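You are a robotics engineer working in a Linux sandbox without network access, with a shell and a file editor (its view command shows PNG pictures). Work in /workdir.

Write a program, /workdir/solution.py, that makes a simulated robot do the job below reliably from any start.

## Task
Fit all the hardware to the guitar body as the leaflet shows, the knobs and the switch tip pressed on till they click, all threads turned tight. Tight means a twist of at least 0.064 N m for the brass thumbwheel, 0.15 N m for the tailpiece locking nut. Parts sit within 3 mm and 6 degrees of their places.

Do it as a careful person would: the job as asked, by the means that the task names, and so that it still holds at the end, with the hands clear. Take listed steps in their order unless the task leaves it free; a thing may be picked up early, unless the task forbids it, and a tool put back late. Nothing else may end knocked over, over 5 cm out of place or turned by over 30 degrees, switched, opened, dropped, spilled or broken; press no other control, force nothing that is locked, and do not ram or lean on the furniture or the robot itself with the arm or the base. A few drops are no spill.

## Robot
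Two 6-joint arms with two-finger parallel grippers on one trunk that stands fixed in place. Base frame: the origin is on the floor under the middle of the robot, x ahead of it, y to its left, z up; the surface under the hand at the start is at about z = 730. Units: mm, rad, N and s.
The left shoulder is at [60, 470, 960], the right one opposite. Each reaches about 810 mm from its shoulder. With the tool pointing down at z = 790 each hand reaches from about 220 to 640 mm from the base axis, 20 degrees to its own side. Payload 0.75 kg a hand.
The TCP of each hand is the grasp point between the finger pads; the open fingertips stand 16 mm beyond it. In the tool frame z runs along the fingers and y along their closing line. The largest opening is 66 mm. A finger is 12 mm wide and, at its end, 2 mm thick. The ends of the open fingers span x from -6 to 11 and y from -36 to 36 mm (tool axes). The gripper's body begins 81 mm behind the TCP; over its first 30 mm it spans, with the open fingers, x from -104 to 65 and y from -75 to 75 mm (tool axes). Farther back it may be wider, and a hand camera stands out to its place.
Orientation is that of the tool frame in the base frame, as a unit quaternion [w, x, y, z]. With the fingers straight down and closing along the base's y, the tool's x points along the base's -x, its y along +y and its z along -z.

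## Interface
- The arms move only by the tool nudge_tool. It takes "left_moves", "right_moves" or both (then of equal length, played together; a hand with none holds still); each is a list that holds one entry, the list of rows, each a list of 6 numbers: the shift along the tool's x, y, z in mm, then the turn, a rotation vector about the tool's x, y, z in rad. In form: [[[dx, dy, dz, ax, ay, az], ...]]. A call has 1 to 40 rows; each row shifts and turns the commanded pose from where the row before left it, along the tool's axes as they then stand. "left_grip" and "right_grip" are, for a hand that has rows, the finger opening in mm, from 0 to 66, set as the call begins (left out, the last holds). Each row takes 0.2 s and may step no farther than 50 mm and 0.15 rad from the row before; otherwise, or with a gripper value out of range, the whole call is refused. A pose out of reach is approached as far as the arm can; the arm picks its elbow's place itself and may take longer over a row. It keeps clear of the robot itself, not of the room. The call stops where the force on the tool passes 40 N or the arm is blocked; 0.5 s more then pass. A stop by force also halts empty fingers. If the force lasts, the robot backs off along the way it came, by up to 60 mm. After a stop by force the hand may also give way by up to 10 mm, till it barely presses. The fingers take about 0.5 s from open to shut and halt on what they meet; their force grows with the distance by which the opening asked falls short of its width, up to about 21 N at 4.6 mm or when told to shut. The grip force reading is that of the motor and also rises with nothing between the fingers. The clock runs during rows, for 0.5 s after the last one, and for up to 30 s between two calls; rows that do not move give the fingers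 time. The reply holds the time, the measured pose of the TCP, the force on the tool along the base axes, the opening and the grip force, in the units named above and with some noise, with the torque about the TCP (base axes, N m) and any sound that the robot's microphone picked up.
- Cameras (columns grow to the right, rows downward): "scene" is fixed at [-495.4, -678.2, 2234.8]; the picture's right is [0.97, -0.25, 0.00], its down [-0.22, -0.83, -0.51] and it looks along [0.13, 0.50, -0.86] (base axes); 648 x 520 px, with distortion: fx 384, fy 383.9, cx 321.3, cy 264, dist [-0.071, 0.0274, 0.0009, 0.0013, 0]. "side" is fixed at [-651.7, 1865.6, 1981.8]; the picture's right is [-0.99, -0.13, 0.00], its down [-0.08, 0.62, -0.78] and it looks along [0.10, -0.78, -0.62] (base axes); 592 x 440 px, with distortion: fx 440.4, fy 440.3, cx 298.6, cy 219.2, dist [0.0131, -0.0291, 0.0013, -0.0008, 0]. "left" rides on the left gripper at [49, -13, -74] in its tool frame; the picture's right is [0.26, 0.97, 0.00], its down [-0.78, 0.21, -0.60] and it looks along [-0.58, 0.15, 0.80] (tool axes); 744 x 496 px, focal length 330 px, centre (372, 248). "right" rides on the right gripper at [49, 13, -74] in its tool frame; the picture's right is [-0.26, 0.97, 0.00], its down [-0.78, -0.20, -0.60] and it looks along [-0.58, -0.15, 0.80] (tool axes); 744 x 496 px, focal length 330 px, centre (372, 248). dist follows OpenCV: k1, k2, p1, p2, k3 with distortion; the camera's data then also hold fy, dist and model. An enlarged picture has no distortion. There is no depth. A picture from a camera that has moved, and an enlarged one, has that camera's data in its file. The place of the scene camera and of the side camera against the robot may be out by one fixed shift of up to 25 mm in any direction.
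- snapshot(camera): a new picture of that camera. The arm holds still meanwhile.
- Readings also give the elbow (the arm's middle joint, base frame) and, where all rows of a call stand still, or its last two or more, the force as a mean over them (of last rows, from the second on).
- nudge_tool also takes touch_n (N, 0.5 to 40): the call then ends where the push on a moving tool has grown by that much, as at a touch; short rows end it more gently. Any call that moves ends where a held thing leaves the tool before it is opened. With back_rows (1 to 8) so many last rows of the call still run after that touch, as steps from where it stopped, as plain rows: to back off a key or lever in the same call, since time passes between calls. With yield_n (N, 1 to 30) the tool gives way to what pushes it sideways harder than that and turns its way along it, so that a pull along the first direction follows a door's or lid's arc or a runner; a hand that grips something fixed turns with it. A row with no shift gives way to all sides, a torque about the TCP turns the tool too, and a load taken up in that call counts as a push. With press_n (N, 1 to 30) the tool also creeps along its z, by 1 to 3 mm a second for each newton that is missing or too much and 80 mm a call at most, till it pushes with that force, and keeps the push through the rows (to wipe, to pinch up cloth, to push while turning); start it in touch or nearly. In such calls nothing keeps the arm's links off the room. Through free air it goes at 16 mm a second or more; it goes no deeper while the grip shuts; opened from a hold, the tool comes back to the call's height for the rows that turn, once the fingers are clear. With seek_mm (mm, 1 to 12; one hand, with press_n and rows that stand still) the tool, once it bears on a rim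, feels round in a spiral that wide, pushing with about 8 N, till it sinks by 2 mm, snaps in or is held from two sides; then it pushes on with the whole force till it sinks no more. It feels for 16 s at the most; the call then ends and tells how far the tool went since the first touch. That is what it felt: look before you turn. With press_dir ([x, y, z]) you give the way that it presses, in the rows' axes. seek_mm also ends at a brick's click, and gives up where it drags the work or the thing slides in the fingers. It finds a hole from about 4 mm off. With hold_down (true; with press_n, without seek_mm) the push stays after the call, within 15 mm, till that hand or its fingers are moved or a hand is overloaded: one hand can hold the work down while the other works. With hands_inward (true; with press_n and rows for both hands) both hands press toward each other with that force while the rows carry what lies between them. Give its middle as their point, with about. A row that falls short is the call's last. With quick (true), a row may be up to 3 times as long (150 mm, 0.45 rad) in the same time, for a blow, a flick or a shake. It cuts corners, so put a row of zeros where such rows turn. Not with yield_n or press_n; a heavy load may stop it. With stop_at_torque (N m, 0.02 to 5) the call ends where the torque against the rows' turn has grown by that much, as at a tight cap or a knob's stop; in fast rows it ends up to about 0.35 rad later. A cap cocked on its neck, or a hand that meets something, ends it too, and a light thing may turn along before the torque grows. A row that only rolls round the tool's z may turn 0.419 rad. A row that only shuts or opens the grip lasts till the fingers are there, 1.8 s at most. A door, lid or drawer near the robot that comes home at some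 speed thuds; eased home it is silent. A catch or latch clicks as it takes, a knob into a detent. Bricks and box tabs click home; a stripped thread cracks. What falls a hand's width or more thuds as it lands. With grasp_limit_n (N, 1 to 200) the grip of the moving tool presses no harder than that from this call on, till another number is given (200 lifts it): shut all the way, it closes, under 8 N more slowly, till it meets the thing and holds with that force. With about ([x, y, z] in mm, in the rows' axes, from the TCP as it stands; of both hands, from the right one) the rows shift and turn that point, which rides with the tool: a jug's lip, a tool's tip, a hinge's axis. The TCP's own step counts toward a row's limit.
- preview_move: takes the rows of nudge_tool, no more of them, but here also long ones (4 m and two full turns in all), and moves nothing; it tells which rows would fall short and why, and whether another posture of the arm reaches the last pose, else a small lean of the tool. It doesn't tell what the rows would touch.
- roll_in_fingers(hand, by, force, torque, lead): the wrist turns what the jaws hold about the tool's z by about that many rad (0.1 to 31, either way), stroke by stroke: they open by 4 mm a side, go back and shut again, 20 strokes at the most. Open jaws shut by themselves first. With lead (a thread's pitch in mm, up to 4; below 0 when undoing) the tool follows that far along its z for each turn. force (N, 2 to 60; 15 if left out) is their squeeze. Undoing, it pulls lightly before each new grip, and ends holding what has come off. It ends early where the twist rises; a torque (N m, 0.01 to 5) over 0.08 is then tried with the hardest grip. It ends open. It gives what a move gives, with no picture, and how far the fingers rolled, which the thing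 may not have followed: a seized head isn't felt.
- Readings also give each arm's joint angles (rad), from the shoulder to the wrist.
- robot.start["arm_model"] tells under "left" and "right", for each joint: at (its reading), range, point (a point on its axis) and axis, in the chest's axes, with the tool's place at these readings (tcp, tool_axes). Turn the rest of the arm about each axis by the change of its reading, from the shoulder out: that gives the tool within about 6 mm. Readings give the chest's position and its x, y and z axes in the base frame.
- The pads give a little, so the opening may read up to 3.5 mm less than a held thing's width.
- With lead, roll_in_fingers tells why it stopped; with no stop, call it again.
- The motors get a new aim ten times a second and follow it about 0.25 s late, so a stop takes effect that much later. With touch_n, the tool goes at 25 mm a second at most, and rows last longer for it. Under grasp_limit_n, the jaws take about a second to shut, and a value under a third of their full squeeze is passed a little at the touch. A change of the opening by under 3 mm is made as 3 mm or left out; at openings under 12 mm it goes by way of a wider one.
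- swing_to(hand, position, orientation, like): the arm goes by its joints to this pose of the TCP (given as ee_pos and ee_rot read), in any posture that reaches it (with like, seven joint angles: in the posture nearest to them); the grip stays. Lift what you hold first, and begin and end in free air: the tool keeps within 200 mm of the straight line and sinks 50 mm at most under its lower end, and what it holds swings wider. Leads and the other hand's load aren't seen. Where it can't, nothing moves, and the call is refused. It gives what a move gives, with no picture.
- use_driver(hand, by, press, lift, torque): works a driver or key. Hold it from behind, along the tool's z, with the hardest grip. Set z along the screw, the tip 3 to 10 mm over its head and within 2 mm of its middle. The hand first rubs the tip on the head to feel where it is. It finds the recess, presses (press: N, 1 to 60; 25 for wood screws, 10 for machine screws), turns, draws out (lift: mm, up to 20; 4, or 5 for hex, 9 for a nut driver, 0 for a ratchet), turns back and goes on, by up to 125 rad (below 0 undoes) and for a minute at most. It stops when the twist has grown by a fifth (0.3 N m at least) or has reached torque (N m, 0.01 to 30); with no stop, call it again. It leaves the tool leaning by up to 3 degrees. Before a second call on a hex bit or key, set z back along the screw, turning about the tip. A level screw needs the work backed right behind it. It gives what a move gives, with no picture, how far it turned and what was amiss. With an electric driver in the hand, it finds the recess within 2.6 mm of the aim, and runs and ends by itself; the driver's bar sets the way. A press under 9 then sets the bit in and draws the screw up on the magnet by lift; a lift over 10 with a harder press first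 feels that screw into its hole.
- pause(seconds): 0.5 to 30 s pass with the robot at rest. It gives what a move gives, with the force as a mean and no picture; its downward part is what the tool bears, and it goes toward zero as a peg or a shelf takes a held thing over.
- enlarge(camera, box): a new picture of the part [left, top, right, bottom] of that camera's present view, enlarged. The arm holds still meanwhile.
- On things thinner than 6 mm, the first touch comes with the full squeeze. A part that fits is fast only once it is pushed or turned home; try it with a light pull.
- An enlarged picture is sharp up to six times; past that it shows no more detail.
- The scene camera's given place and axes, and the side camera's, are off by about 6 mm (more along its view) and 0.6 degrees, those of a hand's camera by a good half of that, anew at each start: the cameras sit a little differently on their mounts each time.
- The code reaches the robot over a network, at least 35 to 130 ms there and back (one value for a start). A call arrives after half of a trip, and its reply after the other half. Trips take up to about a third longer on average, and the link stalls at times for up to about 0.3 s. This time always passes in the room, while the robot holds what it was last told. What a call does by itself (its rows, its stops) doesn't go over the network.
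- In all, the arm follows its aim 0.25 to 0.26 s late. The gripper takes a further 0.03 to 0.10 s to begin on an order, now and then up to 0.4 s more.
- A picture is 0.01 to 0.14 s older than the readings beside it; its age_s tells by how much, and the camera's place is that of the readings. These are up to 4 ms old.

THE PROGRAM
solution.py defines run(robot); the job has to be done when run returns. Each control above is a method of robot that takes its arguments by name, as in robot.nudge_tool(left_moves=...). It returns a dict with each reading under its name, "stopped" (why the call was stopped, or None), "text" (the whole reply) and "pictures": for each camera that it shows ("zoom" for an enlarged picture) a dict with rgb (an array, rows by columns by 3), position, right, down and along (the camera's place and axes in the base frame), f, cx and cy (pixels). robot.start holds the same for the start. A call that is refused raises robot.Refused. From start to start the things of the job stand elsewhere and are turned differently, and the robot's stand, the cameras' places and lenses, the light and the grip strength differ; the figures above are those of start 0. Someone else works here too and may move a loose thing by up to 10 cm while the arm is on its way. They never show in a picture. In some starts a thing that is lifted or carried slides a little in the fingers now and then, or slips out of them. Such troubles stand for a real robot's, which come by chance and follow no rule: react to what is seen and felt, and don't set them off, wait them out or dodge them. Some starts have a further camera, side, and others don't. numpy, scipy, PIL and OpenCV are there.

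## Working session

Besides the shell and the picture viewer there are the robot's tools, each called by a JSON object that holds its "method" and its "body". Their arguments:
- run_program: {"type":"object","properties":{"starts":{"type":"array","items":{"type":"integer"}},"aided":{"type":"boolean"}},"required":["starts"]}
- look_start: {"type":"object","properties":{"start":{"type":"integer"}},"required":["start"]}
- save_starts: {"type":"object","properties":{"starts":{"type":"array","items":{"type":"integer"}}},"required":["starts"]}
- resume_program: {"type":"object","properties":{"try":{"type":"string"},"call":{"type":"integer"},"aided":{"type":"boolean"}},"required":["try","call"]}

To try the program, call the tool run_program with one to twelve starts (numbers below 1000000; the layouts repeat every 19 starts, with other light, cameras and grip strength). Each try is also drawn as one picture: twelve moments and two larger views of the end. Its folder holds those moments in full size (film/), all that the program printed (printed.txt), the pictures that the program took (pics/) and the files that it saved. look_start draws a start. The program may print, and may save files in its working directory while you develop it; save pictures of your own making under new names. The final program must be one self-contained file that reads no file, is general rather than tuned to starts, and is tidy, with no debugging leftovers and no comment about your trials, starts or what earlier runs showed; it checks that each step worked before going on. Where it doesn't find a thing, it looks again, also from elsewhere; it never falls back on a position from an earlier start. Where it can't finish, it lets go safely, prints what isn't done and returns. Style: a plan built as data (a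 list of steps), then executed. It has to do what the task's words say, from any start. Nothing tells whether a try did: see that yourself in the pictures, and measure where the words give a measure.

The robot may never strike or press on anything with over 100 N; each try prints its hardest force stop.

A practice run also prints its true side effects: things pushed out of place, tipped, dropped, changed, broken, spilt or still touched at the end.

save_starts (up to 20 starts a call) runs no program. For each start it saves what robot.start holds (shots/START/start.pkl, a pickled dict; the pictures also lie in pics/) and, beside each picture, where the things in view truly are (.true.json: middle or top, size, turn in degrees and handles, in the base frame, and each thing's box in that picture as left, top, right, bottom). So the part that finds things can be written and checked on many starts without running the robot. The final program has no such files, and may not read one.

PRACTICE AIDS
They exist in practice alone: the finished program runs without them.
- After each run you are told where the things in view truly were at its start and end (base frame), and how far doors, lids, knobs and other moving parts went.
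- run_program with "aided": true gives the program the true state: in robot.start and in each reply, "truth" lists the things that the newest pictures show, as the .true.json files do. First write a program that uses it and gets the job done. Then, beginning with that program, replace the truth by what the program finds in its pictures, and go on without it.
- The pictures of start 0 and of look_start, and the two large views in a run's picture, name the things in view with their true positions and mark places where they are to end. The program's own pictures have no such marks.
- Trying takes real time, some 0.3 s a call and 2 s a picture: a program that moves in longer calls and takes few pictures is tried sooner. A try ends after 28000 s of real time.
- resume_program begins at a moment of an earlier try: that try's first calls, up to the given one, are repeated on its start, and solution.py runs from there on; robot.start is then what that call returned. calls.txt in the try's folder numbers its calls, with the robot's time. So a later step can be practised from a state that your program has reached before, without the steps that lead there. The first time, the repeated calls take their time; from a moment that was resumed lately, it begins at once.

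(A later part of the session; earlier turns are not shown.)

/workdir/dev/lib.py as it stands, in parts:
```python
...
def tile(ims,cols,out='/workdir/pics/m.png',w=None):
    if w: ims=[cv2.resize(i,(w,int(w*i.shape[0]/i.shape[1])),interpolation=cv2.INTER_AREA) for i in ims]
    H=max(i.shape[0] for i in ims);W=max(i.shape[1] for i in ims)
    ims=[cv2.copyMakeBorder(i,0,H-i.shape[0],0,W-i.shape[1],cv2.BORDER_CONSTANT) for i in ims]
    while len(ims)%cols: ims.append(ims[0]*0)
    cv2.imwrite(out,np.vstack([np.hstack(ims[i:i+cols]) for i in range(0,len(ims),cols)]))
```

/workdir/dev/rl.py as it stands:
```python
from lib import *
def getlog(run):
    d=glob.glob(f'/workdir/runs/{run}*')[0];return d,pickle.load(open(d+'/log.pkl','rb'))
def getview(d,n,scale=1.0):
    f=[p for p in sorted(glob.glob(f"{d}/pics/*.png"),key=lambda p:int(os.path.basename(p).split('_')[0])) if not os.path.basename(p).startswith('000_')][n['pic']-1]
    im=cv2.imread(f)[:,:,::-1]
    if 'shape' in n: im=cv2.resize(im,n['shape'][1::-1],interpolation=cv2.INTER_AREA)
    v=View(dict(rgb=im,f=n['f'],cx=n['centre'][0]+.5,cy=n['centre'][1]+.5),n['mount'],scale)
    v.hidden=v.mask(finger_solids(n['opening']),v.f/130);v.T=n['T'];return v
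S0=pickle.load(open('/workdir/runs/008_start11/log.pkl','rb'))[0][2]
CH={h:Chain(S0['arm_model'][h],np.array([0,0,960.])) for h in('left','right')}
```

{"method": "run_program", "body": {"starts": [1047,1051,1052,1054,1055,1057,1058,1060,1061,1062,1059,1050], "aided": true}}

```text
start 1047: the program ran to its end; ended at 2595 s after 1691 calls; force stops 0; side effects: none; picture: runs/042_start1047/film.png
truly, at the start (base frame, mm): maple pickup shim middle [389.0, -258.0, 743.0], turned -90.0 degrees; nickel pickup middle [490.0, -258.0, 749.0], turned -90.0 degrees; pickup surround middle [600.0, -258.0, 750.0], turned -90.0 degrees; maple pickup shim middle [321.0, -371.0, 740.0], turned 0.0 degrees; nickel pickup middle [508.0, -362.0, 749.0], turned -147.0 degrees; pickup surround middle [600.0, -334.0, 750.0], turned -90.0 degrees; six-saddle bridge middle [582.0, 290.0, 752.0], turned 0.0 degrees; tailpiece bar middle [628.0, 290.0, 754.0], turned 0.0 degrees; brass thumbwheel middle [532.0, 340.0, 749.0], turned 90.0 degrees; tailpiece locking nut middle [480.0, 328.0, 745.0], turned 90.0 degrees; brass thumbwheel middle [532.0, 288.0, 749.0], turned 90.0 degrees; tailpiece locking nut middle [480.0, 276.0, 745.0], turned 90.0 degrees; white volume knob middle [418.0, 381.0, 742.0], turned 102.0 degrees; white volume knob middle [437.0, 330.0, 746.0], turned -62.0 degrees; black tone knob middle [373.0, 250.0, 746.0], turned -141.0 degrees; black tone knob middle [425.0, 230.0, 746.0], turned -85.0 degrees
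truly, at the end (base frame, mm): maple pickup shim middle [498.0, 3.0, 769.0], turned -90.0 degrees; nickel pickup middle [498.0, 2.0, 783.0], turned -90.0 degrees; pickup surround middle [498.0, 1.0, 785.0], turned -90.0 degrees; maple pickup shim middle [499.0, -86.0, 769.0], turned 91.0 degrees; nickel pickup middle [499.0, -87.0, 783.0], turned 91.0 degrees; pickup surround middle [500.0, -87.0, 785.0], turned -89.0 degrees; six-saddle bridge middle [497.0, 50.0, 795.0], turned 91.0 degrees; tailpiece bar middle [496.0, 104.0, 792.0], turned 90.0 degrees; brass thumbwheel middle [534.0, 51.0, 786.0], turned 107.0 degrees; tailpiece locking nut middle [537.0, 105.0, 802.0], turned 174.0 degrees; white volume knob middle [370.0, 73.0, 791.0], turned 16.0 degrees; white volume knob middle [405.0, 33.0, 791.0], turned -170.0 degrees; black tone knob middle [387.0, 143.0, 791.0], turned -154.0 degrees; black tone knob middle [408.0, 97.0, 791.0], turned 11.0 degrees; switch tip middle [587.0, -131.0, 795.0], turned -83.0 degrees; yellow power plug middle [593.0, -549.0, 736.0], turned 92.0 degrees
white knob at (-92, 32): the knob isn't at [-62. 330.   7.]
left: []
rss 248 calls 1691 pics 289 t 2595.1 real 4437 cpu 160

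start 1051: the program ran to its end; ended at 3925 s after 2213 calls; force stops 0; side effects: none; picture: runs/042_start1051/film.png
truly, at the start (base frame, mm): maple pickup shim middle [358.0, -273.0, 743.0], turned 16.0 degrees; nickel pickup middle [453.0, -260.0, 749.0], turned -63.0 degrees; pickup surround middle [550.0, -258.0, 750.0], turned -90.0 degrees; maple pickup shim middle [351.0, -361.0, 743.0], turned -127.0 degrees; nickel pickup middle [451.0, -388.0, 745.0], turned 88.0 degrees; pickup surround middle [550.0, -334.0, 750.0], turned -90.0 degrees; six-saddle bridge middle [532.0, 290.0, 752.0], turned 0.0 degrees; tailpiece bar middle [578.0, 290.0, 754.0], turned 0.0 degrees; brass thumbwheel middle [482.0, 340.0, 749.0], turned 90.0 degrees; tailpiece locking nut middle [443.0, 332.0, 745.0], turned -151.0 degrees; brass thumbwheel middle [482.0, 288.0, 749.0], turned 90.0 degrees; tailpiece locking nut middle [430.0, 276.0, 745.0], turned 90.0 degrees; white volume knob middle [302.0, 340.0, 746.0], turned 71.0 degrees; white volume knob middle [269.0, 215.0, 742.0], turned -98.0 degrees; black tone knob middle [480.0, 387.0, 737.0], turned 93.0 degrees; black tone knob middle [373.0, 388.0, 737.0], turned 63.0 degrees
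truly, at the end (base frame, mm): maple pickup shim middle [449.0, 1.0, 769.0], turned 90.0 degrees; nickel pickup middle [449.0, 2.0, 783.0], turned 90.0 degrees; pickup surround middle [450.0, 3.0, 785.0], turned -90.0 degrees; maple pickup shim middle [450.0, -88.0, 769.0], turned 90.0 degrees; nickel pickup middle [450.0, -88.0, 783.0], turned 90.0 degrees; pickup surround middle [450.0, -88.0, 785.0], turned -90.0 degrees; six-saddle bridge middle [449.0, 49.0, 795.0], turned 90.0 degrees; tailpiece bar middle [448.0, 103.0, 792.0], turned -90.0 degrees; brass thumbwheel middle [485.0, 49.0, 786.0], turned -71.0 degrees; white volume knob middle [322.0, 73.0, 791.0], turned 152.0 degrees; white volume knob middle [356.0, 33.0, 791.0], turned -68.0 degrees; black tone knob middle [340.0, 143.0, 791.0], turned -16.0 degrees; black tone knob middle [360.0, 97.0, 791.0], turned 140.0 degrees; switch tip middle [458.0, -149.0, 770.0], turned 30.0 degrees; yellow power plug middle [543.0, -549.0, 736.0], turned 92.0 degrees; white power plug middle [582.0, -514.0, 736.0], turned 91.0 degrees
switch tip at (88, -134): the switch tip isn't at [   9. -150.   48.]
switch tip at (88, -134): no switch tip is to be found
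SKIPPED switch tip at (88, -134)
left: []
rss 300 calls 2213 pics 543 t 3925.1 real 5112 cpu 344

start 1052: the program ran to its end; ended at 2334 s after 1416 calls; force stops 0; side effects: none; picture: runs/042_start1052/film.png
truly, at the start (base frame, mm): maple pickup shim middle [451.0, -140.0, 743.0], turned 79.0 degrees; nickel pickup middle [461.0, -302.0, 740.0], turned -82.0 degrees; pickup surround middle [550.0, -158.0, 750.0], turned -90.0 degrees; maple pickup shim middle [339.0, -188.0, 743.0], turned 170.0 degrees; nickel pickup middle [440.0, -234.0, 749.0], turned -90.0 degrees; pickup surround middle [550.0, -234.0, 750.0], turned -90.0 degrees; six-saddle bridge middle [532.0, 390.0, 752.0], turned 0.0 degrees; tailpiece bar middle [578.0, 390.0, 754.0], turned 0.0 degrees; brass thumbwheel middle [482.0, 440.0, 749.0], turned 90.0 degrees; tailpiece locking nut middle [440.0, 486.0, 739.0], turned 2.0 degrees; brass thumbwheel middle [482.0, 388.0, 749.0], turned 90.0 degrees; tailpiece locking nut middle [430.0, 405.0, 745.0], turned 69.0 degrees; white volume knob middle [371.0, 336.0, 746.0], turned -138.0 degrees; white volume knob middle [285.0, 399.0, 746.0], turned 143.0 degrees; black tone knob middle [270.0, 154.0, 742.0], turned -17.0 degrees; black tone knob middle [317.0, 329.0, 746.0], turned 69.0 degrees
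truly, at the end (base frame, mm): maple pickup shim middle [449.0, 99.0, 769.0], turned -90.0 degrees; nickel pickup middle [449.0, 11.0, 783.0], turned 90.0 degrees; pickup surround middle [449.0, 99.0, 785.0], turned -90.0 degrees; maple pickup shim middle [449.0, 10.0, 769.0], turned -90.0 degrees; nickel pickup middle [449.0, 99.0, 783.0], turned 90.0 degrees; pickup surround middle [449.0, 11.0, 785.0], turned -90.0 degrees; six-saddle bridge middle [448.0, 149.0, 795.0], turned -90.0 degrees; tailpiece bar middle [448.0, 202.0, 792.0], turned -91.0 degrees; brass thumbwheel middle [485.0, 148.0, 786.0], turned 115.0 degrees; tailpiece locking nut middle [489.0, 202.0, 802.0], turned 102.0 degrees; tailpiece locking nut middle [407.0, 202.0, 802.0], turned 174.0 degrees; white volume knob middle [356.0, 132.0, 791.0], turned 18.0 degrees; white volume knob middle [322.0, 172.0, 791.0], turned 136.0 degrees; black tone knob middle [360.0, 196.0, 791.0], turned -31.0 degrees; black tone knob middle [340.0, 242.0, 791.0], turned 37.0 degrees; switch tip middle [537.0, -34.0, 796.0], turned -106.0 degrees
left: []
rss 231 calls 1416 pics 261 t 2334.1 real 3815 cpu 104

start 1054: the program ran to its end; ended at 2852 s after 1822 calls; force stops 0; side effects: none; picture: runs/042_start1054/film.png
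truly, at the start (base frame, mm): maple pickup shim middle [413.0, -264.0, 743.0], turned -5.0 degrees; nickel pickup middle [540.0, -258.0, 749.0], turned -90.0 degrees; pickup surround middle [650.0, -258.0, 750.0], turned -90.0 degrees; maple pickup shim middle [409.0, -362.0, 743.0], turned -180.0 degrees; nickel pickup middle [540.0, -334.0, 749.0], turned -90.0 degrees; pickup surround middle [650.0, -334.0, 750.0], turned -90.0 degrees; six-saddle bridge middle [632.0, 290.0, 752.0], turned 0.0 degrees; tailpiece bar middle [678.0, 290.0, 754.0], turned 0.0 degrees; brass thumbwheel middle [582.0, 340.0, 749.0], turned 90.0 degrees; tailpiece locking nut middle [539.0, 361.0, 745.0], turned 130.0 degrees; brass thumbwheel middle [582.0, 288.0, 749.0], turned 90.0 degrees; tailpiece locking nut middle [530.0, 276.0, 745.0], turned 90.0 degrees; white volume knob middle [424.0, 390.0, 737.0], turned 47.0 degrees; white volume knob middle [361.0, 372.0, 737.0], turned -128.0 degrees; black tone knob middle [362.0, 176.0, 737.0], turned 36.0 degrees; black tone knob middle [362.0, 73.0, 737.0], turned 154.0 degrees
truly, at the end (base frame, mm): maple pickup shim middle [548.0, 2.0, 769.0], turned -89.0 degrees; nickel pickup middle [548.0, 2.0, 783.0], turned -89.0 degrees; pickup surround middle [548.0, 2.0, 785.0], turned -89.0 degrees; maple pickup shim middle [548.0, -88.0, 769.0], turned -90.0 degrees; nickel pickup middle [548.0, -88.0, 783.0], turned -90.0 degrees; pickup surround middle [549.0, -87.0, 785.0], turned -90.0 degrees; six-saddle bridge middle [547.0, 49.0, 795.0], turned 90.0 degrees; tailpiece bar middle [547.0, 104.0, 792.0], turned 90.0 degrees; brass thumbwheel middle [509.0, 49.0, 786.0], turned 133.0 degrees; tailpiece locking nut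 middle [505.0, 103.0, 802.0], turned 161.0 degrees; white volume knob middle [420.0, 73.0, 791.0], turned -49.0 degrees; black tone knob middle [438.0, 143.0, 791.0], turned -133.0 degrees; black tone knob middle [458.0, 97.0, 791.0], turned 16.0 degrees; switch tip middle [636.0, -131.0, 795.0], turned -135.0 degrees
truly, parts that move: mailer left front ear turns from 90 (shut) to 0 (open) degrees: -0 at the start, -0 to -0 on the way, -0 at the end; mailer left outer wall turns from 90 (shut) to 0 (open) degrees: -0 at the start, -0 to -0 on the way, -0 at the end; mailer right front ear turns from 90 (shut) to 0 (open) degrees: -0 at the start, -0 to -0 on the way, -0 at the end; mailer right outer wall turns from 90 (shut) to 0 (open) degrees: -0 at the start, -0 to -0 on the way, -0 at the end
locking nut at (41, 102): the locking nut isn't at [-10. 361.   6.]
left: []
rss 251 calls 1822 pics 310 t 2851.6 real 4271 cpu 136

start 1055: the program ran to its end; ended at 2414 s after 1553 calls; force stops 0; side effects: none; picture: runs/042_start1055/film.png
truly, at the start (base frame, mm): maple pickup shim middle [339.0, -208.0, 743.0], turned -90.0 degrees; nickel pickup middle [440.0, -208.0, 749.0], turned -90.0 degrees; pickup surround middle [550.0, -208.0, 750.0], turned -90.0 degrees; maple pickup shim middle [307.0, -315.0, 743.0], turned 167.0 degrees; nickel pickup middle [445.0, -354.0, 740.0], turned 110.0 degrees; pickup surround middle [550.0, -284.0, 750.0], turned -90.0 degrees; six-saddle bridge middle [532.0, 340.0, 752.0], turned 0.0 degrees; tailpiece bar middle [578.0, 340.0, 754.0], turned 0.0 degrees; brass thumbwheel middle [482.0, 390.0, 749.0], turned 90.0 degrees; tailpiece locking nut middle [427.0, 429.0, 740.0], turned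 158.0 degrees; brass thumbwheel middle [482.0, 338.0, 749.0], turned 90.0 degrees; tailpiece locking nut middle [430.0, 326.0, 745.0], turned 90.0 degrees; white volume knob middle [346.0, 435.0, 737.0], turned -161.0 degrees; white volume knob middle [265.0, 167.0, 737.0], turned -151.0 degrees; black tone knob middle [280.0, 295.0, 746.0], turned 138.0 degrees; black tone knob middle [267.0, 439.0, 737.0], turned -175.0 degrees
truly, at the end (base frame, mm): maple pickup shim middle [450.0, 53.0, 769.0], turned 90.0 degrees; nickel pickup middle [450.0, 52.0, 783.0], turned -90.0 degrees; pickup surround middle [450.0, 51.0, 785.0], turned 90.0 degrees; maple pickup shim middle [450.0, -38.0, 769.0], turned -90.0 degrees; nickel pickup middle [450.0, -38.0, 783.0], turned -90.0 degrees; pickup surround middle [450.0, -38.0, 785.0], turned -90.0 degrees; six-saddle bridge middle [449.0, 99.0, 795.0], turned -90.0 degrees; tailpiece bar middle [448.0, 153.0, 792.0], turned -90.0 degrees; tailpiece locking nut middle [489.0, 153.0, 802.0], turned -82.0 degrees; tailpiece locking nut middle [407.0, 153.0, 802.0], turned -55.0 degrees; white volume knob middle [322.0, 123.0, 791.0], turned 129.0 degrees; white volume knob middle [356.0, 83.0, 791.0], turned -151.0 degrees; black tone knob middle [360.0, 147.0, 791.0], turned 165.0 degrees; black tone knob middle [340.0, 193.0, 791.0], turned -172.0 degrees; switch tip middle [537.0, -83.0, 795.0], turned 135.0 degrees; yellow power plug middle [543.0, -499.0, 736.0], turned 92.0 degrees
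left: []
rss 240 calls 1553 pics 299 t 2413.7 real 3783 cpu 94

start 1057: the program ran to its end; ended at 2307 s after 1437 calls; force stops 0; side effects: none; picture: runs/042_start1057/film.png
truly, at the start (base frame, mm): maple pickup shim middle [327.0, -267.0, 743.0], turned -126.0 degrees; nickel pickup middle [440.0, -258.0, 749.0], turned -90.0 degrees; pickup surround middle [550.0, -258.0, 750.0], turned -90.0 degrees; maple pickup shim middle [296.0, -383.0, 740.0], turned -69.0 degrees; nickel pickup middle [435.0, -373.0, 748.0], turned -112.0 degrees; pickup surround middle [550.0, -334.0, 750.0], turned -90.0 degrees; six-saddle bridge middle [532.0, 290.0, 752.0], turned 0.0 degrees; tailpiece bar middle [578.0, 290.0, 754.0], turned 0.0 degrees; brass thumbwheel middle [482.0, 340.0, 749.0], turned 90.0 degrees; tailpiece locking nut middle [434.0, 352.0, 745.0], turned 27.0 degrees; brass thumbwheel middle [482.0, 288.0, 749.0], turned 90.0 degrees; tailpiece locking nut middle [432.0, 306.0, 745.0], turned 87.0 degrees; white volume knob middle [402.0, 256.0, 746.0], turned -58.0 degrees; white volume knob middle [269.0, 247.0, 742.0], turned 17.0 degrees; black tone knob middle [282.0, 320.0, 746.0], turned -136.0 degrees; black tone knob middle [334.0, 239.0, 746.0], turned 34.0 degrees
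truly, at the end (base frame, mm): maple pickup shim middle [450.0, 0.0, 769.0], turned 90.0 degrees; nickel pickup middle [449.0, 2.0, 783.0], turned 90.0 degrees; pickup surround middle [450.0, 2.0, 785.0], turned -90.0 degrees; maple pickup shim middle [449.0, -89.0, 769.0], turned 90.0 degrees; nickel pickup middle [450.0, -89.0, 783.0], turned 90.0 degrees; pickup surround middle [450.0, -89.0, 785.0], turned -90.0 degrees; six-saddle bridge middle [449.0, 48.0, 795.0], turned 90.0 degrees; tailpiece bar middle [449.0, 102.0, 792.0], turned -90.0 degrees; brass thumbwheel middle [412.0, 48.0, 786.0], turned 174.0 degrees; tailpiece locking nut middle [407.0, 102.0, 802.0], turned -149.0 degrees; white volume knob middle [357.0, 32.0, 791.0], turned -127.0 degrees; white volume knob middle [323.0, 72.0, 791.0], turned -100.0 degrees; black tone knob middle [340.0, 142.0, 791.0], turned -143.0 degrees; black tone knob middle [360.0, 96.0, 791.0], turned 44.0 degrees; switch tip middle [537.0, -133.0, 795.0], turned -112.0 degrees; yellow power plug middle [543.0, -549.0, 736.0], turned 92.0 degrees
left: []
rss 234 calls 1437 pics 249 t 2306.7 real 4008 cpu 95

start 1058: the program ran to its end; ended at 2594 s after 1604 calls; force stops 0; side effects: none; picture: runs/042_start1058/film.png
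truly, at the start (base frame, mm): maple pickup shim middle [389.0, -158.0, 743.0], turned -90.0 degrees; nickel pickup middle [490.0, -158.0, 749.0], turned -90.0 degrees; pickup surround middle [600.0, -158.0, 750.0], turned -90.0 degrees; maple pickup shim middle [341.0, -241.0, 743.0], turned 149.0 degrees; nickel pickup middle [487.0, -277.0, 747.0], turned 83.0 degrees; pickup surround middle [600.0, -234.0, 750.0], turned -90.0 degrees; six-saddle bridge middle [582.0, 390.0, 752.0], turned 0.0 degrees; tailpiece bar middle [628.0, 390.0, 754.0], turned 0.0 degrees; brass thumbwheel middle [532.0, 440.0, 749.0], turned 90.0 degrees; tailpiece locking nut middle [480.0, 428.0, 745.0], turned 90.0 degrees; brass thumbwheel middle [532.0, 388.0, 749.0], turned 90.0 degrees; tailpiece locking nut middle [480.0, 464.0, 745.0], turned -137.0 degrees; white volume knob middle [376.0, 357.0, 746.0], turned -47.0 degrees; white volume knob middle [311.0, 394.0, 737.0], turned 24.0 degrees; black tone knob middle [312.0, 289.0, 737.0], turned 37.0 degrees; black tone knob middle [371.0, 435.0, 746.0], turned -112.0 degrees
truly, at the end (base frame, mm): maple pickup shim middle [499.0, 98.0, 769.0], turned -90.0 degrees; nickel pickup middle [499.0, 99.0, 783.0], turned 90.0 degrees; pickup surround middle [499.0, 98.0, 785.0], turned 90.0 degrees; maple pickup shim middle [499.0, 11.0, 769.0], turned -90.0 degrees; nickel pickup middle [499.0, 10.0, 783.0], turned -90.0 degrees; pickup surround middle [499.0, 11.0, 785.0], turned -90.0 degrees; six-saddle bridge middle [499.0, 148.0, 795.0], turned 90.0 degrees; tailpiece bar middle [498.0, 202.0, 792.0], turned -91.0 degrees; white volume knob middle [406.0, 132.0, 791.0], turned 99.0 degrees; white volume knob middle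 [372.0, 171.0, 791.0], turned 41.0 degrees; black tone knob middle [389.0, 241.0, 791.0], turned -90.0 degrees; switch tip middle [586.0, -34.0, 795.0], turned -85.0 degrees; yellow power plug middle [593.0, -449.0, 736.0], turned 92.0 degrees; sunburst guitar body middle [498.0, 100.0, 771.0], turned -90.0 degrees; white power plug middle [632.0, -414.0, 736.0], turned 91.0 degrees; teal job board middle [494.0, 100.0, 740.0], turned -90.0 degrees
white knob at (-92, 32): the knob isn't at [-123.  257.    7.]
left: []
rss 242 calls 1604 pics 315 t 2594.3 real 4125 cpu 126

start 1060: the program ran to its end; ended at 2616 s after 1676 calls; force stops 0; side effects: none; picture: runs/042_start1060/film.png
truly, at the start (base frame, mm): maple pickup shim middle [353.0, -241.0, 743.0], turned 75.0 degrees; nickel pickup middle [440.0, -258.0, 749.0], turned -90.0 degrees; pickup surround middle [550.0, -258.0, 750.0], turned -90.0 degrees; maple pickup shim middle [347.0, -378.0, 742.0], turned -158.0 degrees; nickel pickup middle [440.0, -334.0, 749.0], turned -90.0 degrees; pickup surround middle [550.0, -334.0, 750.0], turned -90.0 degrees; six-saddle bridge middle [532.0, 290.0, 752.0], turned 0.0 degrees; tailpiece bar middle [578.0, 290.0, 754.0], turned 0.0 degrees; brass thumbwheel middle [482.0, 340.0, 749.0], turned 90.0 degrees; tailpiece locking nut middle [430.0, 328.0, 745.0], turned 90.0 degrees; brass thumbwheel middle [482.0, 288.0, 749.0], turned 90.0 degrees; tailpiece locking nut middle [430.0, 276.0, 745.0], turned 90.0 degrees; white volume knob middle [344.0, 315.0, 746.0], turned 155.0 degrees; white volume knob middle [393.0, 390.0, 737.0], turned 74.0 degrees; black tone knob middle [400.0, 230.0, 746.0], turned 33.0 degrees; black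 tone knob middle [338.0, 390.0, 737.0], turned 170.0 degrees
truly, at the end (base frame, mm): maple pickup shim middle [449.0, 1.0, 769.0], turned -90.0 degrees; nickel pickup middle [448.0, 0.0, 783.0], turned 90.0 degrees; pickup surround middle [448.0, 0.0, 785.0], turned -90.0 degrees; maple pickup shim middle [449.0, -88.0, 769.0], turned 90.0 degrees; nickel pickup middle [449.0, -88.0, 783.0], turned -90.0 degrees; pickup surround middle [449.0, -88.0, 785.0], turned -90.0 degrees; six-saddle bridge middle [447.0, 49.0, 795.0], turned -90.0 degrees; tailpiece bar middle [447.0, 102.0, 792.0], turned -90.0 degrees; tailpiece locking nut middle [488.0, 103.0, 802.0], turned -175.0 degrees; brass thumbwheel middle [410.0, 49.0, 786.0], turned -107.0 degrees; tailpiece locking nut middle [406.0, 103.0, 802.0], turned 142.0 degrees; white volume knob middle [356.0, 32.0, 791.0], turned 108.0 degrees; white volume knob middle [321.0, 72.0, 791.0], turned 12.0 degrees; black tone knob middle [359.0, 96.0, 791.0], turned 98.0 degrees; black tone knob middle [339.0, 142.0, 791.0], turned -108.0 degrees; switch tip middle [536.0, -133.0, 795.0], turned -108.0 degrees
pickup at (0, -90): the pickup isn't at [  -9. -334.   10.]
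left: []
rss 251 calls 1676 pics 285 t 2615.9 real 4316 cpu 122

start 1061: the program ran to its end; ended at 2571 s after 1542 calls; force stops 0; side effects: none; picture: runs/042_start1061/film.png
truly, at the start (base frame, mm): maple pickup shim middle [353.0, -198.0, 743.0], turned -172.0 degrees; nickel pickup middle [490.0, -208.0, 749.0], turned -90.0 degrees; pickup surround middle [600.0, -208.0, 750.0], turned -90.0 degrees; maple pickup shim middle [362.0, -285.0, 743.0], turned -107.0 degrees; nickel pickup middle [490.0, -284.0, 749.0], turned -90.0 degrees; pickup surround middle [600.0, -284.0, 750.0], turned -90.0 degrees; six-saddle bridge middle [582.0, 340.0, 752.0], turned 0.0 degrees; tailpiece bar middle [628.0, 340.0, 754.0], turned 0.0 degrees; brass thumbwheel middle [532.0, 390.0, 749.0], turned 90.0 degrees; tailpiece locking nut middle [480.0, 378.0, 745.0], turned 90.0 degrees; brass thumbwheel middle [532.0, 338.0, 749.0], turned 90.0 degrees; tailpiece locking nut middle [499.0, 324.0, 745.0], turned 96.0 degrees; white volume knob middle [436.0, 435.0, 737.0], turned 20.0 degrees; white volume knob middle [322.0, 303.0, 742.0], turned -167.0 degrees; black tone knob middle [335.0, 389.0, 746.0], turned -11.0 degrees; black tone knob middle [429.0, 310.0, 746.0], turned -51.0 degrees
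truly, at the end (base frame, mm): nickel pickup middle [499.0, 50.0, 783.0], turned 91.0 degrees; pickup surround middle [500.0, 50.0, 785.0], turned 91.0 degrees; maple pickup shim middle [500.0, -39.0, 769.0], turned 90.0 degrees; nickel pickup middle [499.0, -39.0, 783.0], turned 90.0 degrees; pickup surround middle [500.0, -38.0, 785.0], turned -90.0 degrees; six-saddle bridge middle [499.0, 99.0, 795.0], turned 90.0 degrees; tailpiece bar middle [499.0, 152.0, 792.0], turned 90.0 degrees; brass thumbwheel middle [461.0, 98.0, 786.0], turned 76.0 degrees; white volume knob middle [372.0, 122.0, 791.0], turned -57.0 degrees; white volume knob middle [406.0, 82.0, 791.0], turned 17.0 degrees; black tone knob middle [390.0, 192.0, 791.0], turned -71.0 degrees; black tone knob middle [410.0, 146.0, 791.0], turned 176.0 degrees; switch tip middle [587.0, -83.0, 795.0], turned -136.0 degrees; yellow power plug middle [593.0, -499.0, 736.0], turned 92.0 degrees; white power plug middle [632.0, -464.0, 736.0], turned 91.0 degrees
truly, parts that move: mailer left front ear turns from 90 (shut) to 0 (open) degrees: -0 at the start, -0 to -0 on the way, -0 at the end; mailer front wall turns from 90 (shut) to 0 (open) degrees: 0 at the start, 0 to 0 on the way, 0 at the end; mailer right front ear turns from 90 (shut) to 0 (open) degrees: -0 at the start, -0 to -0 on the way, -0 at the end
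left: []
rss 236 calls 1542 pics 273 t 2571.3 real 4282 cpu 87

start 1062: the program ran to its end; ended at 2663 s after 1656 calls; force stops 0; side effects: none; picture: runs/042_start1062/film.png
truly, at the start (base frame, mm): maple pickup shim middle [439.0, -158.0, 743.0], turned -90.0 degrees; nickel pickup middle [540.0, -158.0, 749.0], turned -90.0 degrees; pickup surround middle [650.0, -158.0, 750.0], turned -90.0 degrees; maple pickup shim middle [392.0, -285.0, 740.0], turned -52.0 degrees; nickel pickup middle [562.0, -304.0, 740.0], turned 66.0 degrees; pickup surround middle [650.0, -234.0, 750.0], turned -90.0 degrees; six-saddle bridge middle [632.0, 390.0, 752.0], turned 0.0 degrees; tailpiece bar middle [678.0, 390.0, 754.0], turned 0.0 degrees; brass thumbwheel middle [582.0, 440.0, 749.0], turned 90.0 degrees; tailpiece locking nut middle [530.0, 428.0, 745.0], turned 90.0 degrees; brass thumbwheel middle [582.0, 388.0, 749.0], turned 90.0 degrees; tailpiece locking nut middle [546.0, 367.0, 745.0], turned 175.0 degrees; white volume knob middle [476.0, 365.0, 746.0], turned -14.0 degrees; white volume knob middle [365.0, 330.0, 737.0], turned -77.0 degrees; black tone knob middle [423.0, 351.0, 746.0], turned 156.0 degrees; black tone knob middle [370.0, 422.0, 742.0], turned 176.0 degrees
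truly, at the end (base frame, mm): maple pickup shim middle [546.0, 100.0, 769.0], turned 90.0 degrees; nickel pickup middle [545.0, 100.0, 783.0], turned 90.0 degrees; pickup surround middle [546.0, 100.0, 785.0], turned 90.0 degrees; maple pickup shim middle [546.0, 11.0, 769.0], turned 90.0 degrees; nickel pickup middle [545.0, 11.0, 783.0], turned 90.0 degrees; pickup surround middle [545.0, 11.0, 785.0], turned -90.0 degrees; six-saddle bridge middle [544.0, 149.0, 795.0], turned 90.0 degrees; tailpiece bar middle [544.0, 202.0, 792.0], turned 90.0 degrees; brass thumbwheel middle [581.0, 149.0, 786.0], turned -151.0 degrees; white volume knob middle [418.0, 172.0, 791.0], turned -12.0 degrees; white volume knob middle [452.0, 132.0, 791.0], turned -76.0 degrees; black tone knob middle [456.0, 196.0, 791.0], turned 172.0 degrees; black tone knob middle [436.0, 242.0, 791.0], turned -157.0 degrees; switch tip middle [633.0, -33.0, 795.0], turned 138.0 degrees; yellow power plug middle [643.0, -449.0, 736.0], turned 92.0 degrees; sunburst guitar body middle [544.0, 100.0, 771.0], turned -90.0 degrees
truly, parts that move: mailer left inner wall turns from 90 (shut) to 0 (open) degrees: -0 at the start, -0 to -0 on the way, -0 at the end; mailer front wall turns from 90 (shut) to 0 (open) degrees: 0 at the start, 0 to 0 on the way, 0 at the end; mailer left front ear turns from 90 (shut) to 0 (open) degrees: -0 at the start, -0 to -0 on the way, -0 at the end; mailer left outer wall turns from 90 (shut) to 0 (open) degrees: -0 at the start, -0 to -0 on the way, -0 at the end; mailer right front ear turns from 90 (shut) to 0 (open) degrees: -0 at the start, -0 to -0 on the way, -0 at the end
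switch tip at (88, -134): the switch tip isn't at [-65. 374.   5.]
left: []
rss 239 calls 1656 pics 316 t 2662.6 real 4339 cpu 151

start 1059: the program ran to its end; ended at 2340 s after 1538 calls; force stops 0; side effects: none; picture: runs/042_start1059/film.png
truly, at the start (base frame, mm): maple pickup shim middle [339.0, -208.0, 743.0], turned -90.0 degrees; nickel pickup middle [440.0, -208.0, 749.0], turned -90.0 degrees; pickup surround middle [550.0, -208.0, 750.0], turned -90.0 degrees; maple pickup shim middle [313.0, -314.0, 743.0], turned 31.0 degrees; nickel pickup middle [440.0, -284.0, 749.0], turned -90.0 degrees; pickup surround middle [550.0, -284.0, 750.0], turned -90.0 degrees; six-saddle bridge middle [532.0, 340.0, 752.0], turned 0.0 degrees; tailpiece bar middle [578.0, 340.0, 754.0], turned 0.0 degrees; brass thumbwheel middle [482.0, 390.0, 749.0], turned 90.0 degrees; tailpiece locking nut middle [417.0, 348.0, 745.0], turned -101.0 degrees; brass thumbwheel middle [482.0, 338.0, 749.0], turned 90.0 degrees; tailpiece locking nut middle [455.0, 437.0, 739.0], turned 6.0 degrees; white volume knob middle [361.0, 282.0, 746.0], turned -167.0 degrees; white volume knob middle [388.0, 407.0, 746.0], turned 69.0 degrees; black tone knob middle [305.0, 320.0, 746.0], turned 74.0 degrees; black tone knob middle [413.0, 305.0, 746.0], turned 54.0 degrees
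truly, at the end (base frame, mm): maple pickup shim middle [449.0, 50.0, 769.0], turned 90.0 degrees; nickel pickup middle [449.0, 50.0, 783.0], turned -91.0 degrees; pickup surround middle [449.0, 50.0, 785.0], turned -91.0 degrees; maple pickup shim middle [448.0, -40.0, 769.0], turned 89.0 degrees; nickel pickup middle [450.0, -39.0, 783.0], turned -90.0 degrees; pickup surround middle [450.0, -38.0, 785.0], turned -90.0 degrees; six-saddle bridge middle [448.0, 99.0, 795.0], turned -90.0 degrees; tailpiece bar middle [449.0, 152.0, 792.0], turned -90.0 degrees; tailpiece locking nut middle [407.0, 152.0, 802.0], turned -13.0 degrees; brass thumbwheel middle [411.0, 98.0, 786.0], turned 145.0 degrees; white volume knob middle [356.0, 82.0, 791.0], turned 151.0 degrees; white volume knob middle [322.0, 122.0, 791.0], turned 166.0 degrees; black tone knob middle [340.0, 192.0, 791.0], turned 48.0 degrees; black tone knob middle [360.0, 146.0, 791.0], turned -138.0 degrees; switch tip middle [537.0, -84.0, 796.0], turned 73.0 degrees; yellow power plug middle [543.0, -499.0, 736.0], turned 92.0 degrees
truly, parts that move: mailer front wall turns from 90 (shut) to 0 (open) degrees: 0 at the start, 0 to 0 on the way, 0 at the end
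tailpiece at (0, 102): the left arm was stopped: stopped in row 6 (left hand): the held thing left the tool; the commanded pose is now the measured one
switch tip at (88, -134): the left arm can't reach there
left: []
rss 256 calls 1538 pics 290 t 2339.9 real 4175 cpu 109

start 1050: the program ran to its end; ended at 3080 s after 2055 calls; force stops 0; side effects: none; picture: runs/042_start1050/film.png
truly, at the start (base frame, mm): maple pickup shim middle [389.0, -308.0, 743.0], turned -90.0 degrees; nickel pickup middle [490.0, -308.0, 749.0], turned -90.0 degrees; pickup surround middle [600.0, -308.0, 750.0], turned -90.0 degrees; maple pickup shim middle [339.0, -414.0, 743.0], turned 79.0 degrees; nickel pickup middle [628.0, -453.0, 740.0], turned -93.0 degrees; pickup surround middle [600.0, -384.0, 750.0], turned -90.0 degrees; six-saddle bridge middle [582.0, 240.0, 752.0], turned 0.0 degrees; tailpiece bar middle [628.0, 240.0, 754.0], turned 0.0 degrees; brass thumbwheel middle [532.0, 290.0, 749.0], turned 90.0 degrees; tailpiece locking nut middle [484.0, 335.0, 739.0], turned -1.0 degrees; brass thumbwheel middle [532.0, 238.0, 749.0], turned 90.0 degrees; tailpiece locking nut middle [480.0, 226.0, 745.0], turned 90.0 degrees; white volume knob middle [331.0, 310.0, 746.0], turned -176.0 degrees; white volume knob middle [403.0, 286.0, 746.0], turned 119.0 degrees; black tone knob middle [414.0, 336.0, 737.0], turned -79.0 degrees; black tone knob middle [334.0, 218.0, 746.0], turned 56.0 degrees
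truly, at the end (base frame, mm): maple pickup shim middle [499.0, -47.0, 769.0], turned 90.0 degrees; nickel pickup middle [499.0, -46.0, 783.0], turned 90.0 degrees; pickup surround middle [499.0, -46.0, 785.0], turned -90.0 degrees; maple pickup shim middle [499.0, -136.0, 769.0], turned -90.0 degrees; nickel pickup middle [499.0, -136.0, 783.0], turned -90.0 degrees; pickup surround middle [500.0, -136.0, 785.0], turned -90.0 degrees; six-saddle bridge middle [498.0, 1.0, 795.0], turned 91.0 degrees; tailpiece bar middle [498.0, 55.0, 792.0], turned 90.0 degrees; brass thumbwheel middle [534.0, 2.0, 786.0], turned -29.0 degrees; brass thumbwheel middle [460.0, 1.0, 786.0], turned -54.0 degrees; white volume knob middle [371.0, 25.0, 791.0], turned -117.0 degrees; white volume knob middle [406.0, -15.0, 791.0], turned -61.0 degrees; black tone knob middle [389.0, 95.0, 791.0], turned -149.0 degrees; black tone knob middle [409.0, 49.0, 791.0], turned 42.0 degrees; switch tip middle [586.0, -180.0, 797.0], turned 107.0 degrees; yellow power plug middle [593.0, -599.0, 736.0], turned 92.0 degrees
truly, parts that move: mailer right front ear turns from 90 (shut) to 0 (open) degrees: -0 at the start, -0 to -0 on the way, -0 at the end; mailer left front ear turns from 90 (shut) to 0 (open) degrees: -0 at the start, -0 to -0 on the way, -0 at the end
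locking nut at (-41, 102): the fingers don't get down
locking nut at (41, 102): it turns no farther, but the twist could not be felt
switch tip at (88, -134): the switch tip isn't at [-43. 388.  -3.]
left: []
rss 249 calls 2055 pics 310 t 3079.8 real 4818 cpu 103
```

```bash
cd /workdir; awk '/STEP switch/{p=1} p' runs/042_start1051/detail.txt | grep "^\[" | grep -v "look\|reach" | head -30 | cut -c1-200; ls runs/042_start1051/*.jpg | tail -30 | xargs -n1 basename | tr '\n' ' '
```

```text
[1437 2237s] STEP switch tip at (88, -134)
[1440 2242s]  PICK switch tip [-185.2, 156.9, -1.2] right tilt 20 cost 4.3
[1446 2250s]   seen switch tip [-183.4, 155.7, -1.1] [0.01, 0.01, 1.0] merit 0.56 p 243 [None, 0.46] 
[1449 2276s]  PICK switch tip [-183.4, 155.7, -1.1] left tilt -6 cost 12.9
[1455 2282s]   seen switch tip [-184.3, 156.1, -1.1] [-0.02, -0.0, -1.0] merit 0.86 p 246 [0.56, None] 
[1466 2295s]   hold [-1.0, 0.0, 1.9] [0.0, -1.7, 0.0] sup 0.75 w 10.0 p 247 [-184.2, 157.0, 25.9] T[-186.0, 157.0, 12.5] t180 [0.24, None]
[1466 2295s]  STAGE [-55.0, 151.0, 57.0] [0.0, -0.0, -1.0] tilt -7
[1473 2308s]   hold [0.1, -0.1, -0.2] [-0.1, 0.1, -0.0] sup 0.86 w 10.0 p 250 [-54.8, 151.4, 71.0] T[-56.0, 152.0, 56.5] t179 [0.33, None]
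[1474 2310s]    bring [-55.0, 151.0, 61.0] miss [-0.1, 0.6, -1.4] z 59.6 Fz 2  T[-56.0, 152.0, 45.5] t180
[1475 2312s]    bring [-55.0, 151.0, 55.6] miss [0.8, -0.6, 0.5] z 56.2 Fz 5  T[-55.0, 151.0, 42.5] t179
[1476 2313s]    bring [-55.0, 151.0, 55.0] miss [0.9, -0.8, 1.1] z 56.1 Fz 7  T[-55.0, 151.0, 42.5] t179
[1479 2317s]  PICK switch tip [-54.1, 150.2, 49.5] left tilt -55 cost 10.8
[1487 2350s]   seen switch tip [-53.9, 150.6, 49.5] [-0.01, -0.01, -1.0] merit 0.96 p 253 [0.45, None] 
[1494 2359s]   hold [-0.3, 0.1, 0.3] [0.0, 0.4, 0.0] sup 1.00 w 10.0 p 254 [-52.8, 149.9, 77.9] T- [0.44, None]
[1494 2359s]  STAGE [-86.7, -104.2, 47.5] [0.77, -0.64, 0.0] tilt 35
[1501 2369s]   hold [-1.8, 0.8, 4.6] [0.4, -5.5, 0.6] sup 0.83 w 10.0 p 257 [-82.7, -105.0, 57.8] T[-81.0, -107.0, 53.5] t89 [0.39, None]
[1502 2371s]    bring [-86.7, -104.2, 51.5] miss [0.6, 0.6, 0.0] z 51.5 Fz 4  T[-84.0, -105.0, 46.5] t94
[1503 2372s]    bring [-86.7, -104.2, 47.5] miss [0.1, 1.1, -2.1] z 45.5 Fz 3  T[-85.0, -105.0, 40.5] t95
[1504 2374s]    bring [-86.7, -104.2, 45.5] miss [-0.4, -0.5, 1.1] z 46.6 Fz 1  T[-86.0, -106.0, 41.5] t95
[1510 2402s]  PICK switch tip [-81.4, -109.5, 47.5] right tilt 35 cost 5.2
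[1515 2410s]   seen switch tip [-85.9, -106.7, 47.4] [0.77, -0.63, 0.01] merit 0.78 p 259 [None, 0.0] 
[1522 2419s]   hold [-2.3, -0.2, -3.0] [0.5, -4.7, 0.7] sup 0.89 w 9.7 p 260 [-90.4, -101.0, 73.5] T[-85.0, -104.0, 65.5] t95 [None, 0.03]
[1522 2419s]  STAGE [12.7, -156.5, 47.5] [-0.5, 0.87, 0.0] tilt 30
[1530 2433s]   hold [-0.3, -0.0, 0.5] [0.0, -0.6, 0.0] sup 0.81 w 9.7 p 263 [12.4, -157.7, 60.4] T[9.0, -150.0, 52.5] t91 [None, 0.01]
[1531 2435s]    bring [12.7, -156.5, 51.5] miss [-0.2, -1.5, -3.8] z 47.7 Fz 2  T[8.0, -150.0, 40.5] t91
[1532 2436s]    bring [12.7, -156.5, 45.5] miss [0.2, 0.3, 1.5] z 47.0 Fz 1  T[9.0, -149.0, 39.5] t91
[1535 2441s]  PICK switch tip [9.3, -149.7, 47.5] right tilt 35 cost 5.2
[1541 2460s]   seen switch tip [7.4, -144.8, 47.4] [-0.46, 0.89, -0.0] merit 0.15 p 265 [None, 0.06] 
[1541 2460s] RECOVER the switch tip isn't at [   9. -150.   48.]
[1543 2463s] STEP switch tip at (88, -134)
482id.jpg 484id.jpg 486id.jpg 488id.jpg 490id.jpg 492id.jpg 494id.jpg 496id.jpg 498id.jpg 500id.jpg 502id.jpg 513id.jpg 515id.jpg 517id.jpg 519id.jpg 521id.jpg 523id.jpg 525id.jpg 527id.jpg 529id.jpg 531id.jpg 533id.jpg 535id.jpg 537id.jpg 539id.jpg 541id.jpg 543id.jpg look004.jpg look203.jpg look511.jpg 
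```

View /workdir/runs/042_start1051/film.png

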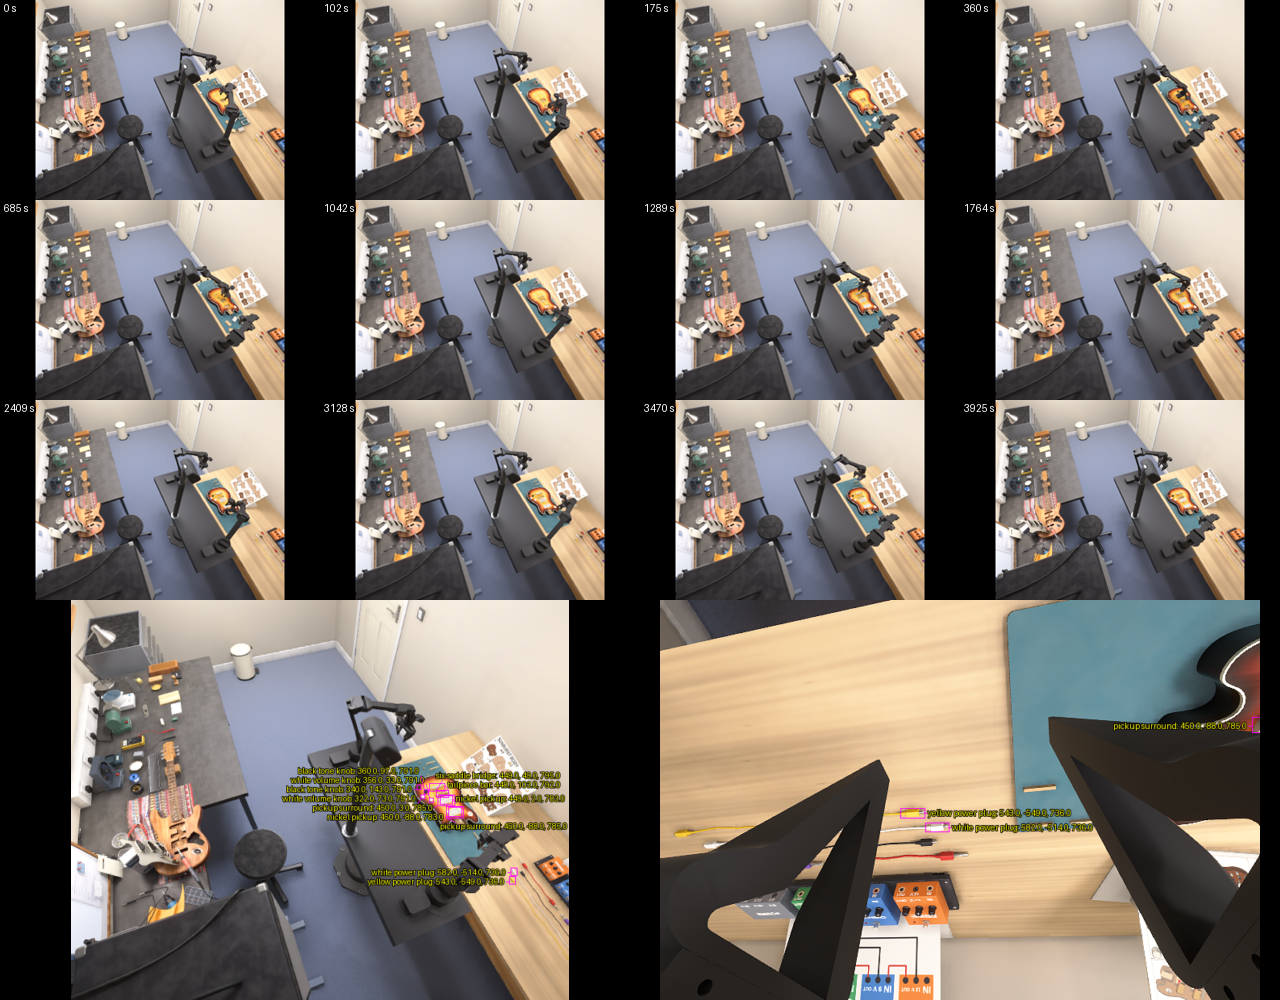

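```bash
cd /workdir; cat dev/m.py | head -20; cd dev; export PYTHONPATH=$PYTHONPATH:.; python3 - <<'EOF'
from rl import *
d,L=getlog('042_start1051')
N={e[1]['pic']:e[1] for e in L if e[0]=='view'}
K={e[1]['pic']:e[1] for e in L if e[0]=='look'}
ims=[]
for p in (261,262,264,265):
    v=getview(d,N[p]); ims.append(v.rgb[:,:,::-1].copy())
tile(ims,2,w=640)
EOF
```

```text
import sys,cv2,numpy as np
# m.py out cols width files...
out,cols,w=sys.argv[1],int(sys.argv[2]),int(sys.argv[3]);ims=[]
for f in sys.argv[4:]:
    crop=None
    if ':' in f: f,c=f.split(':');crop=list(map(int,c.split(',')))
    im=cv2.imread(f)
    if im is None: continue
    if crop: im=im[crop[1]:crop[3],crop[0]:crop[2]]
    im=cv2.resize(im,(w,int(w*2/3)),interpolation=cv2.INTER_AREA if im.shape[1]>w else cv2.INTER_CUBIC)
    cv2.putText(im,f.split('/')[-1][:14],(4,14),0,.5,(0,255,255),1);ims.append(im)
while len(ims)%cols: ims.append(ims[0]*0)
cv2.imwrite(out,np.vstack([np.hstack(ims[i:i+cols]) for i in range(0,len(ims),cols)]))
```

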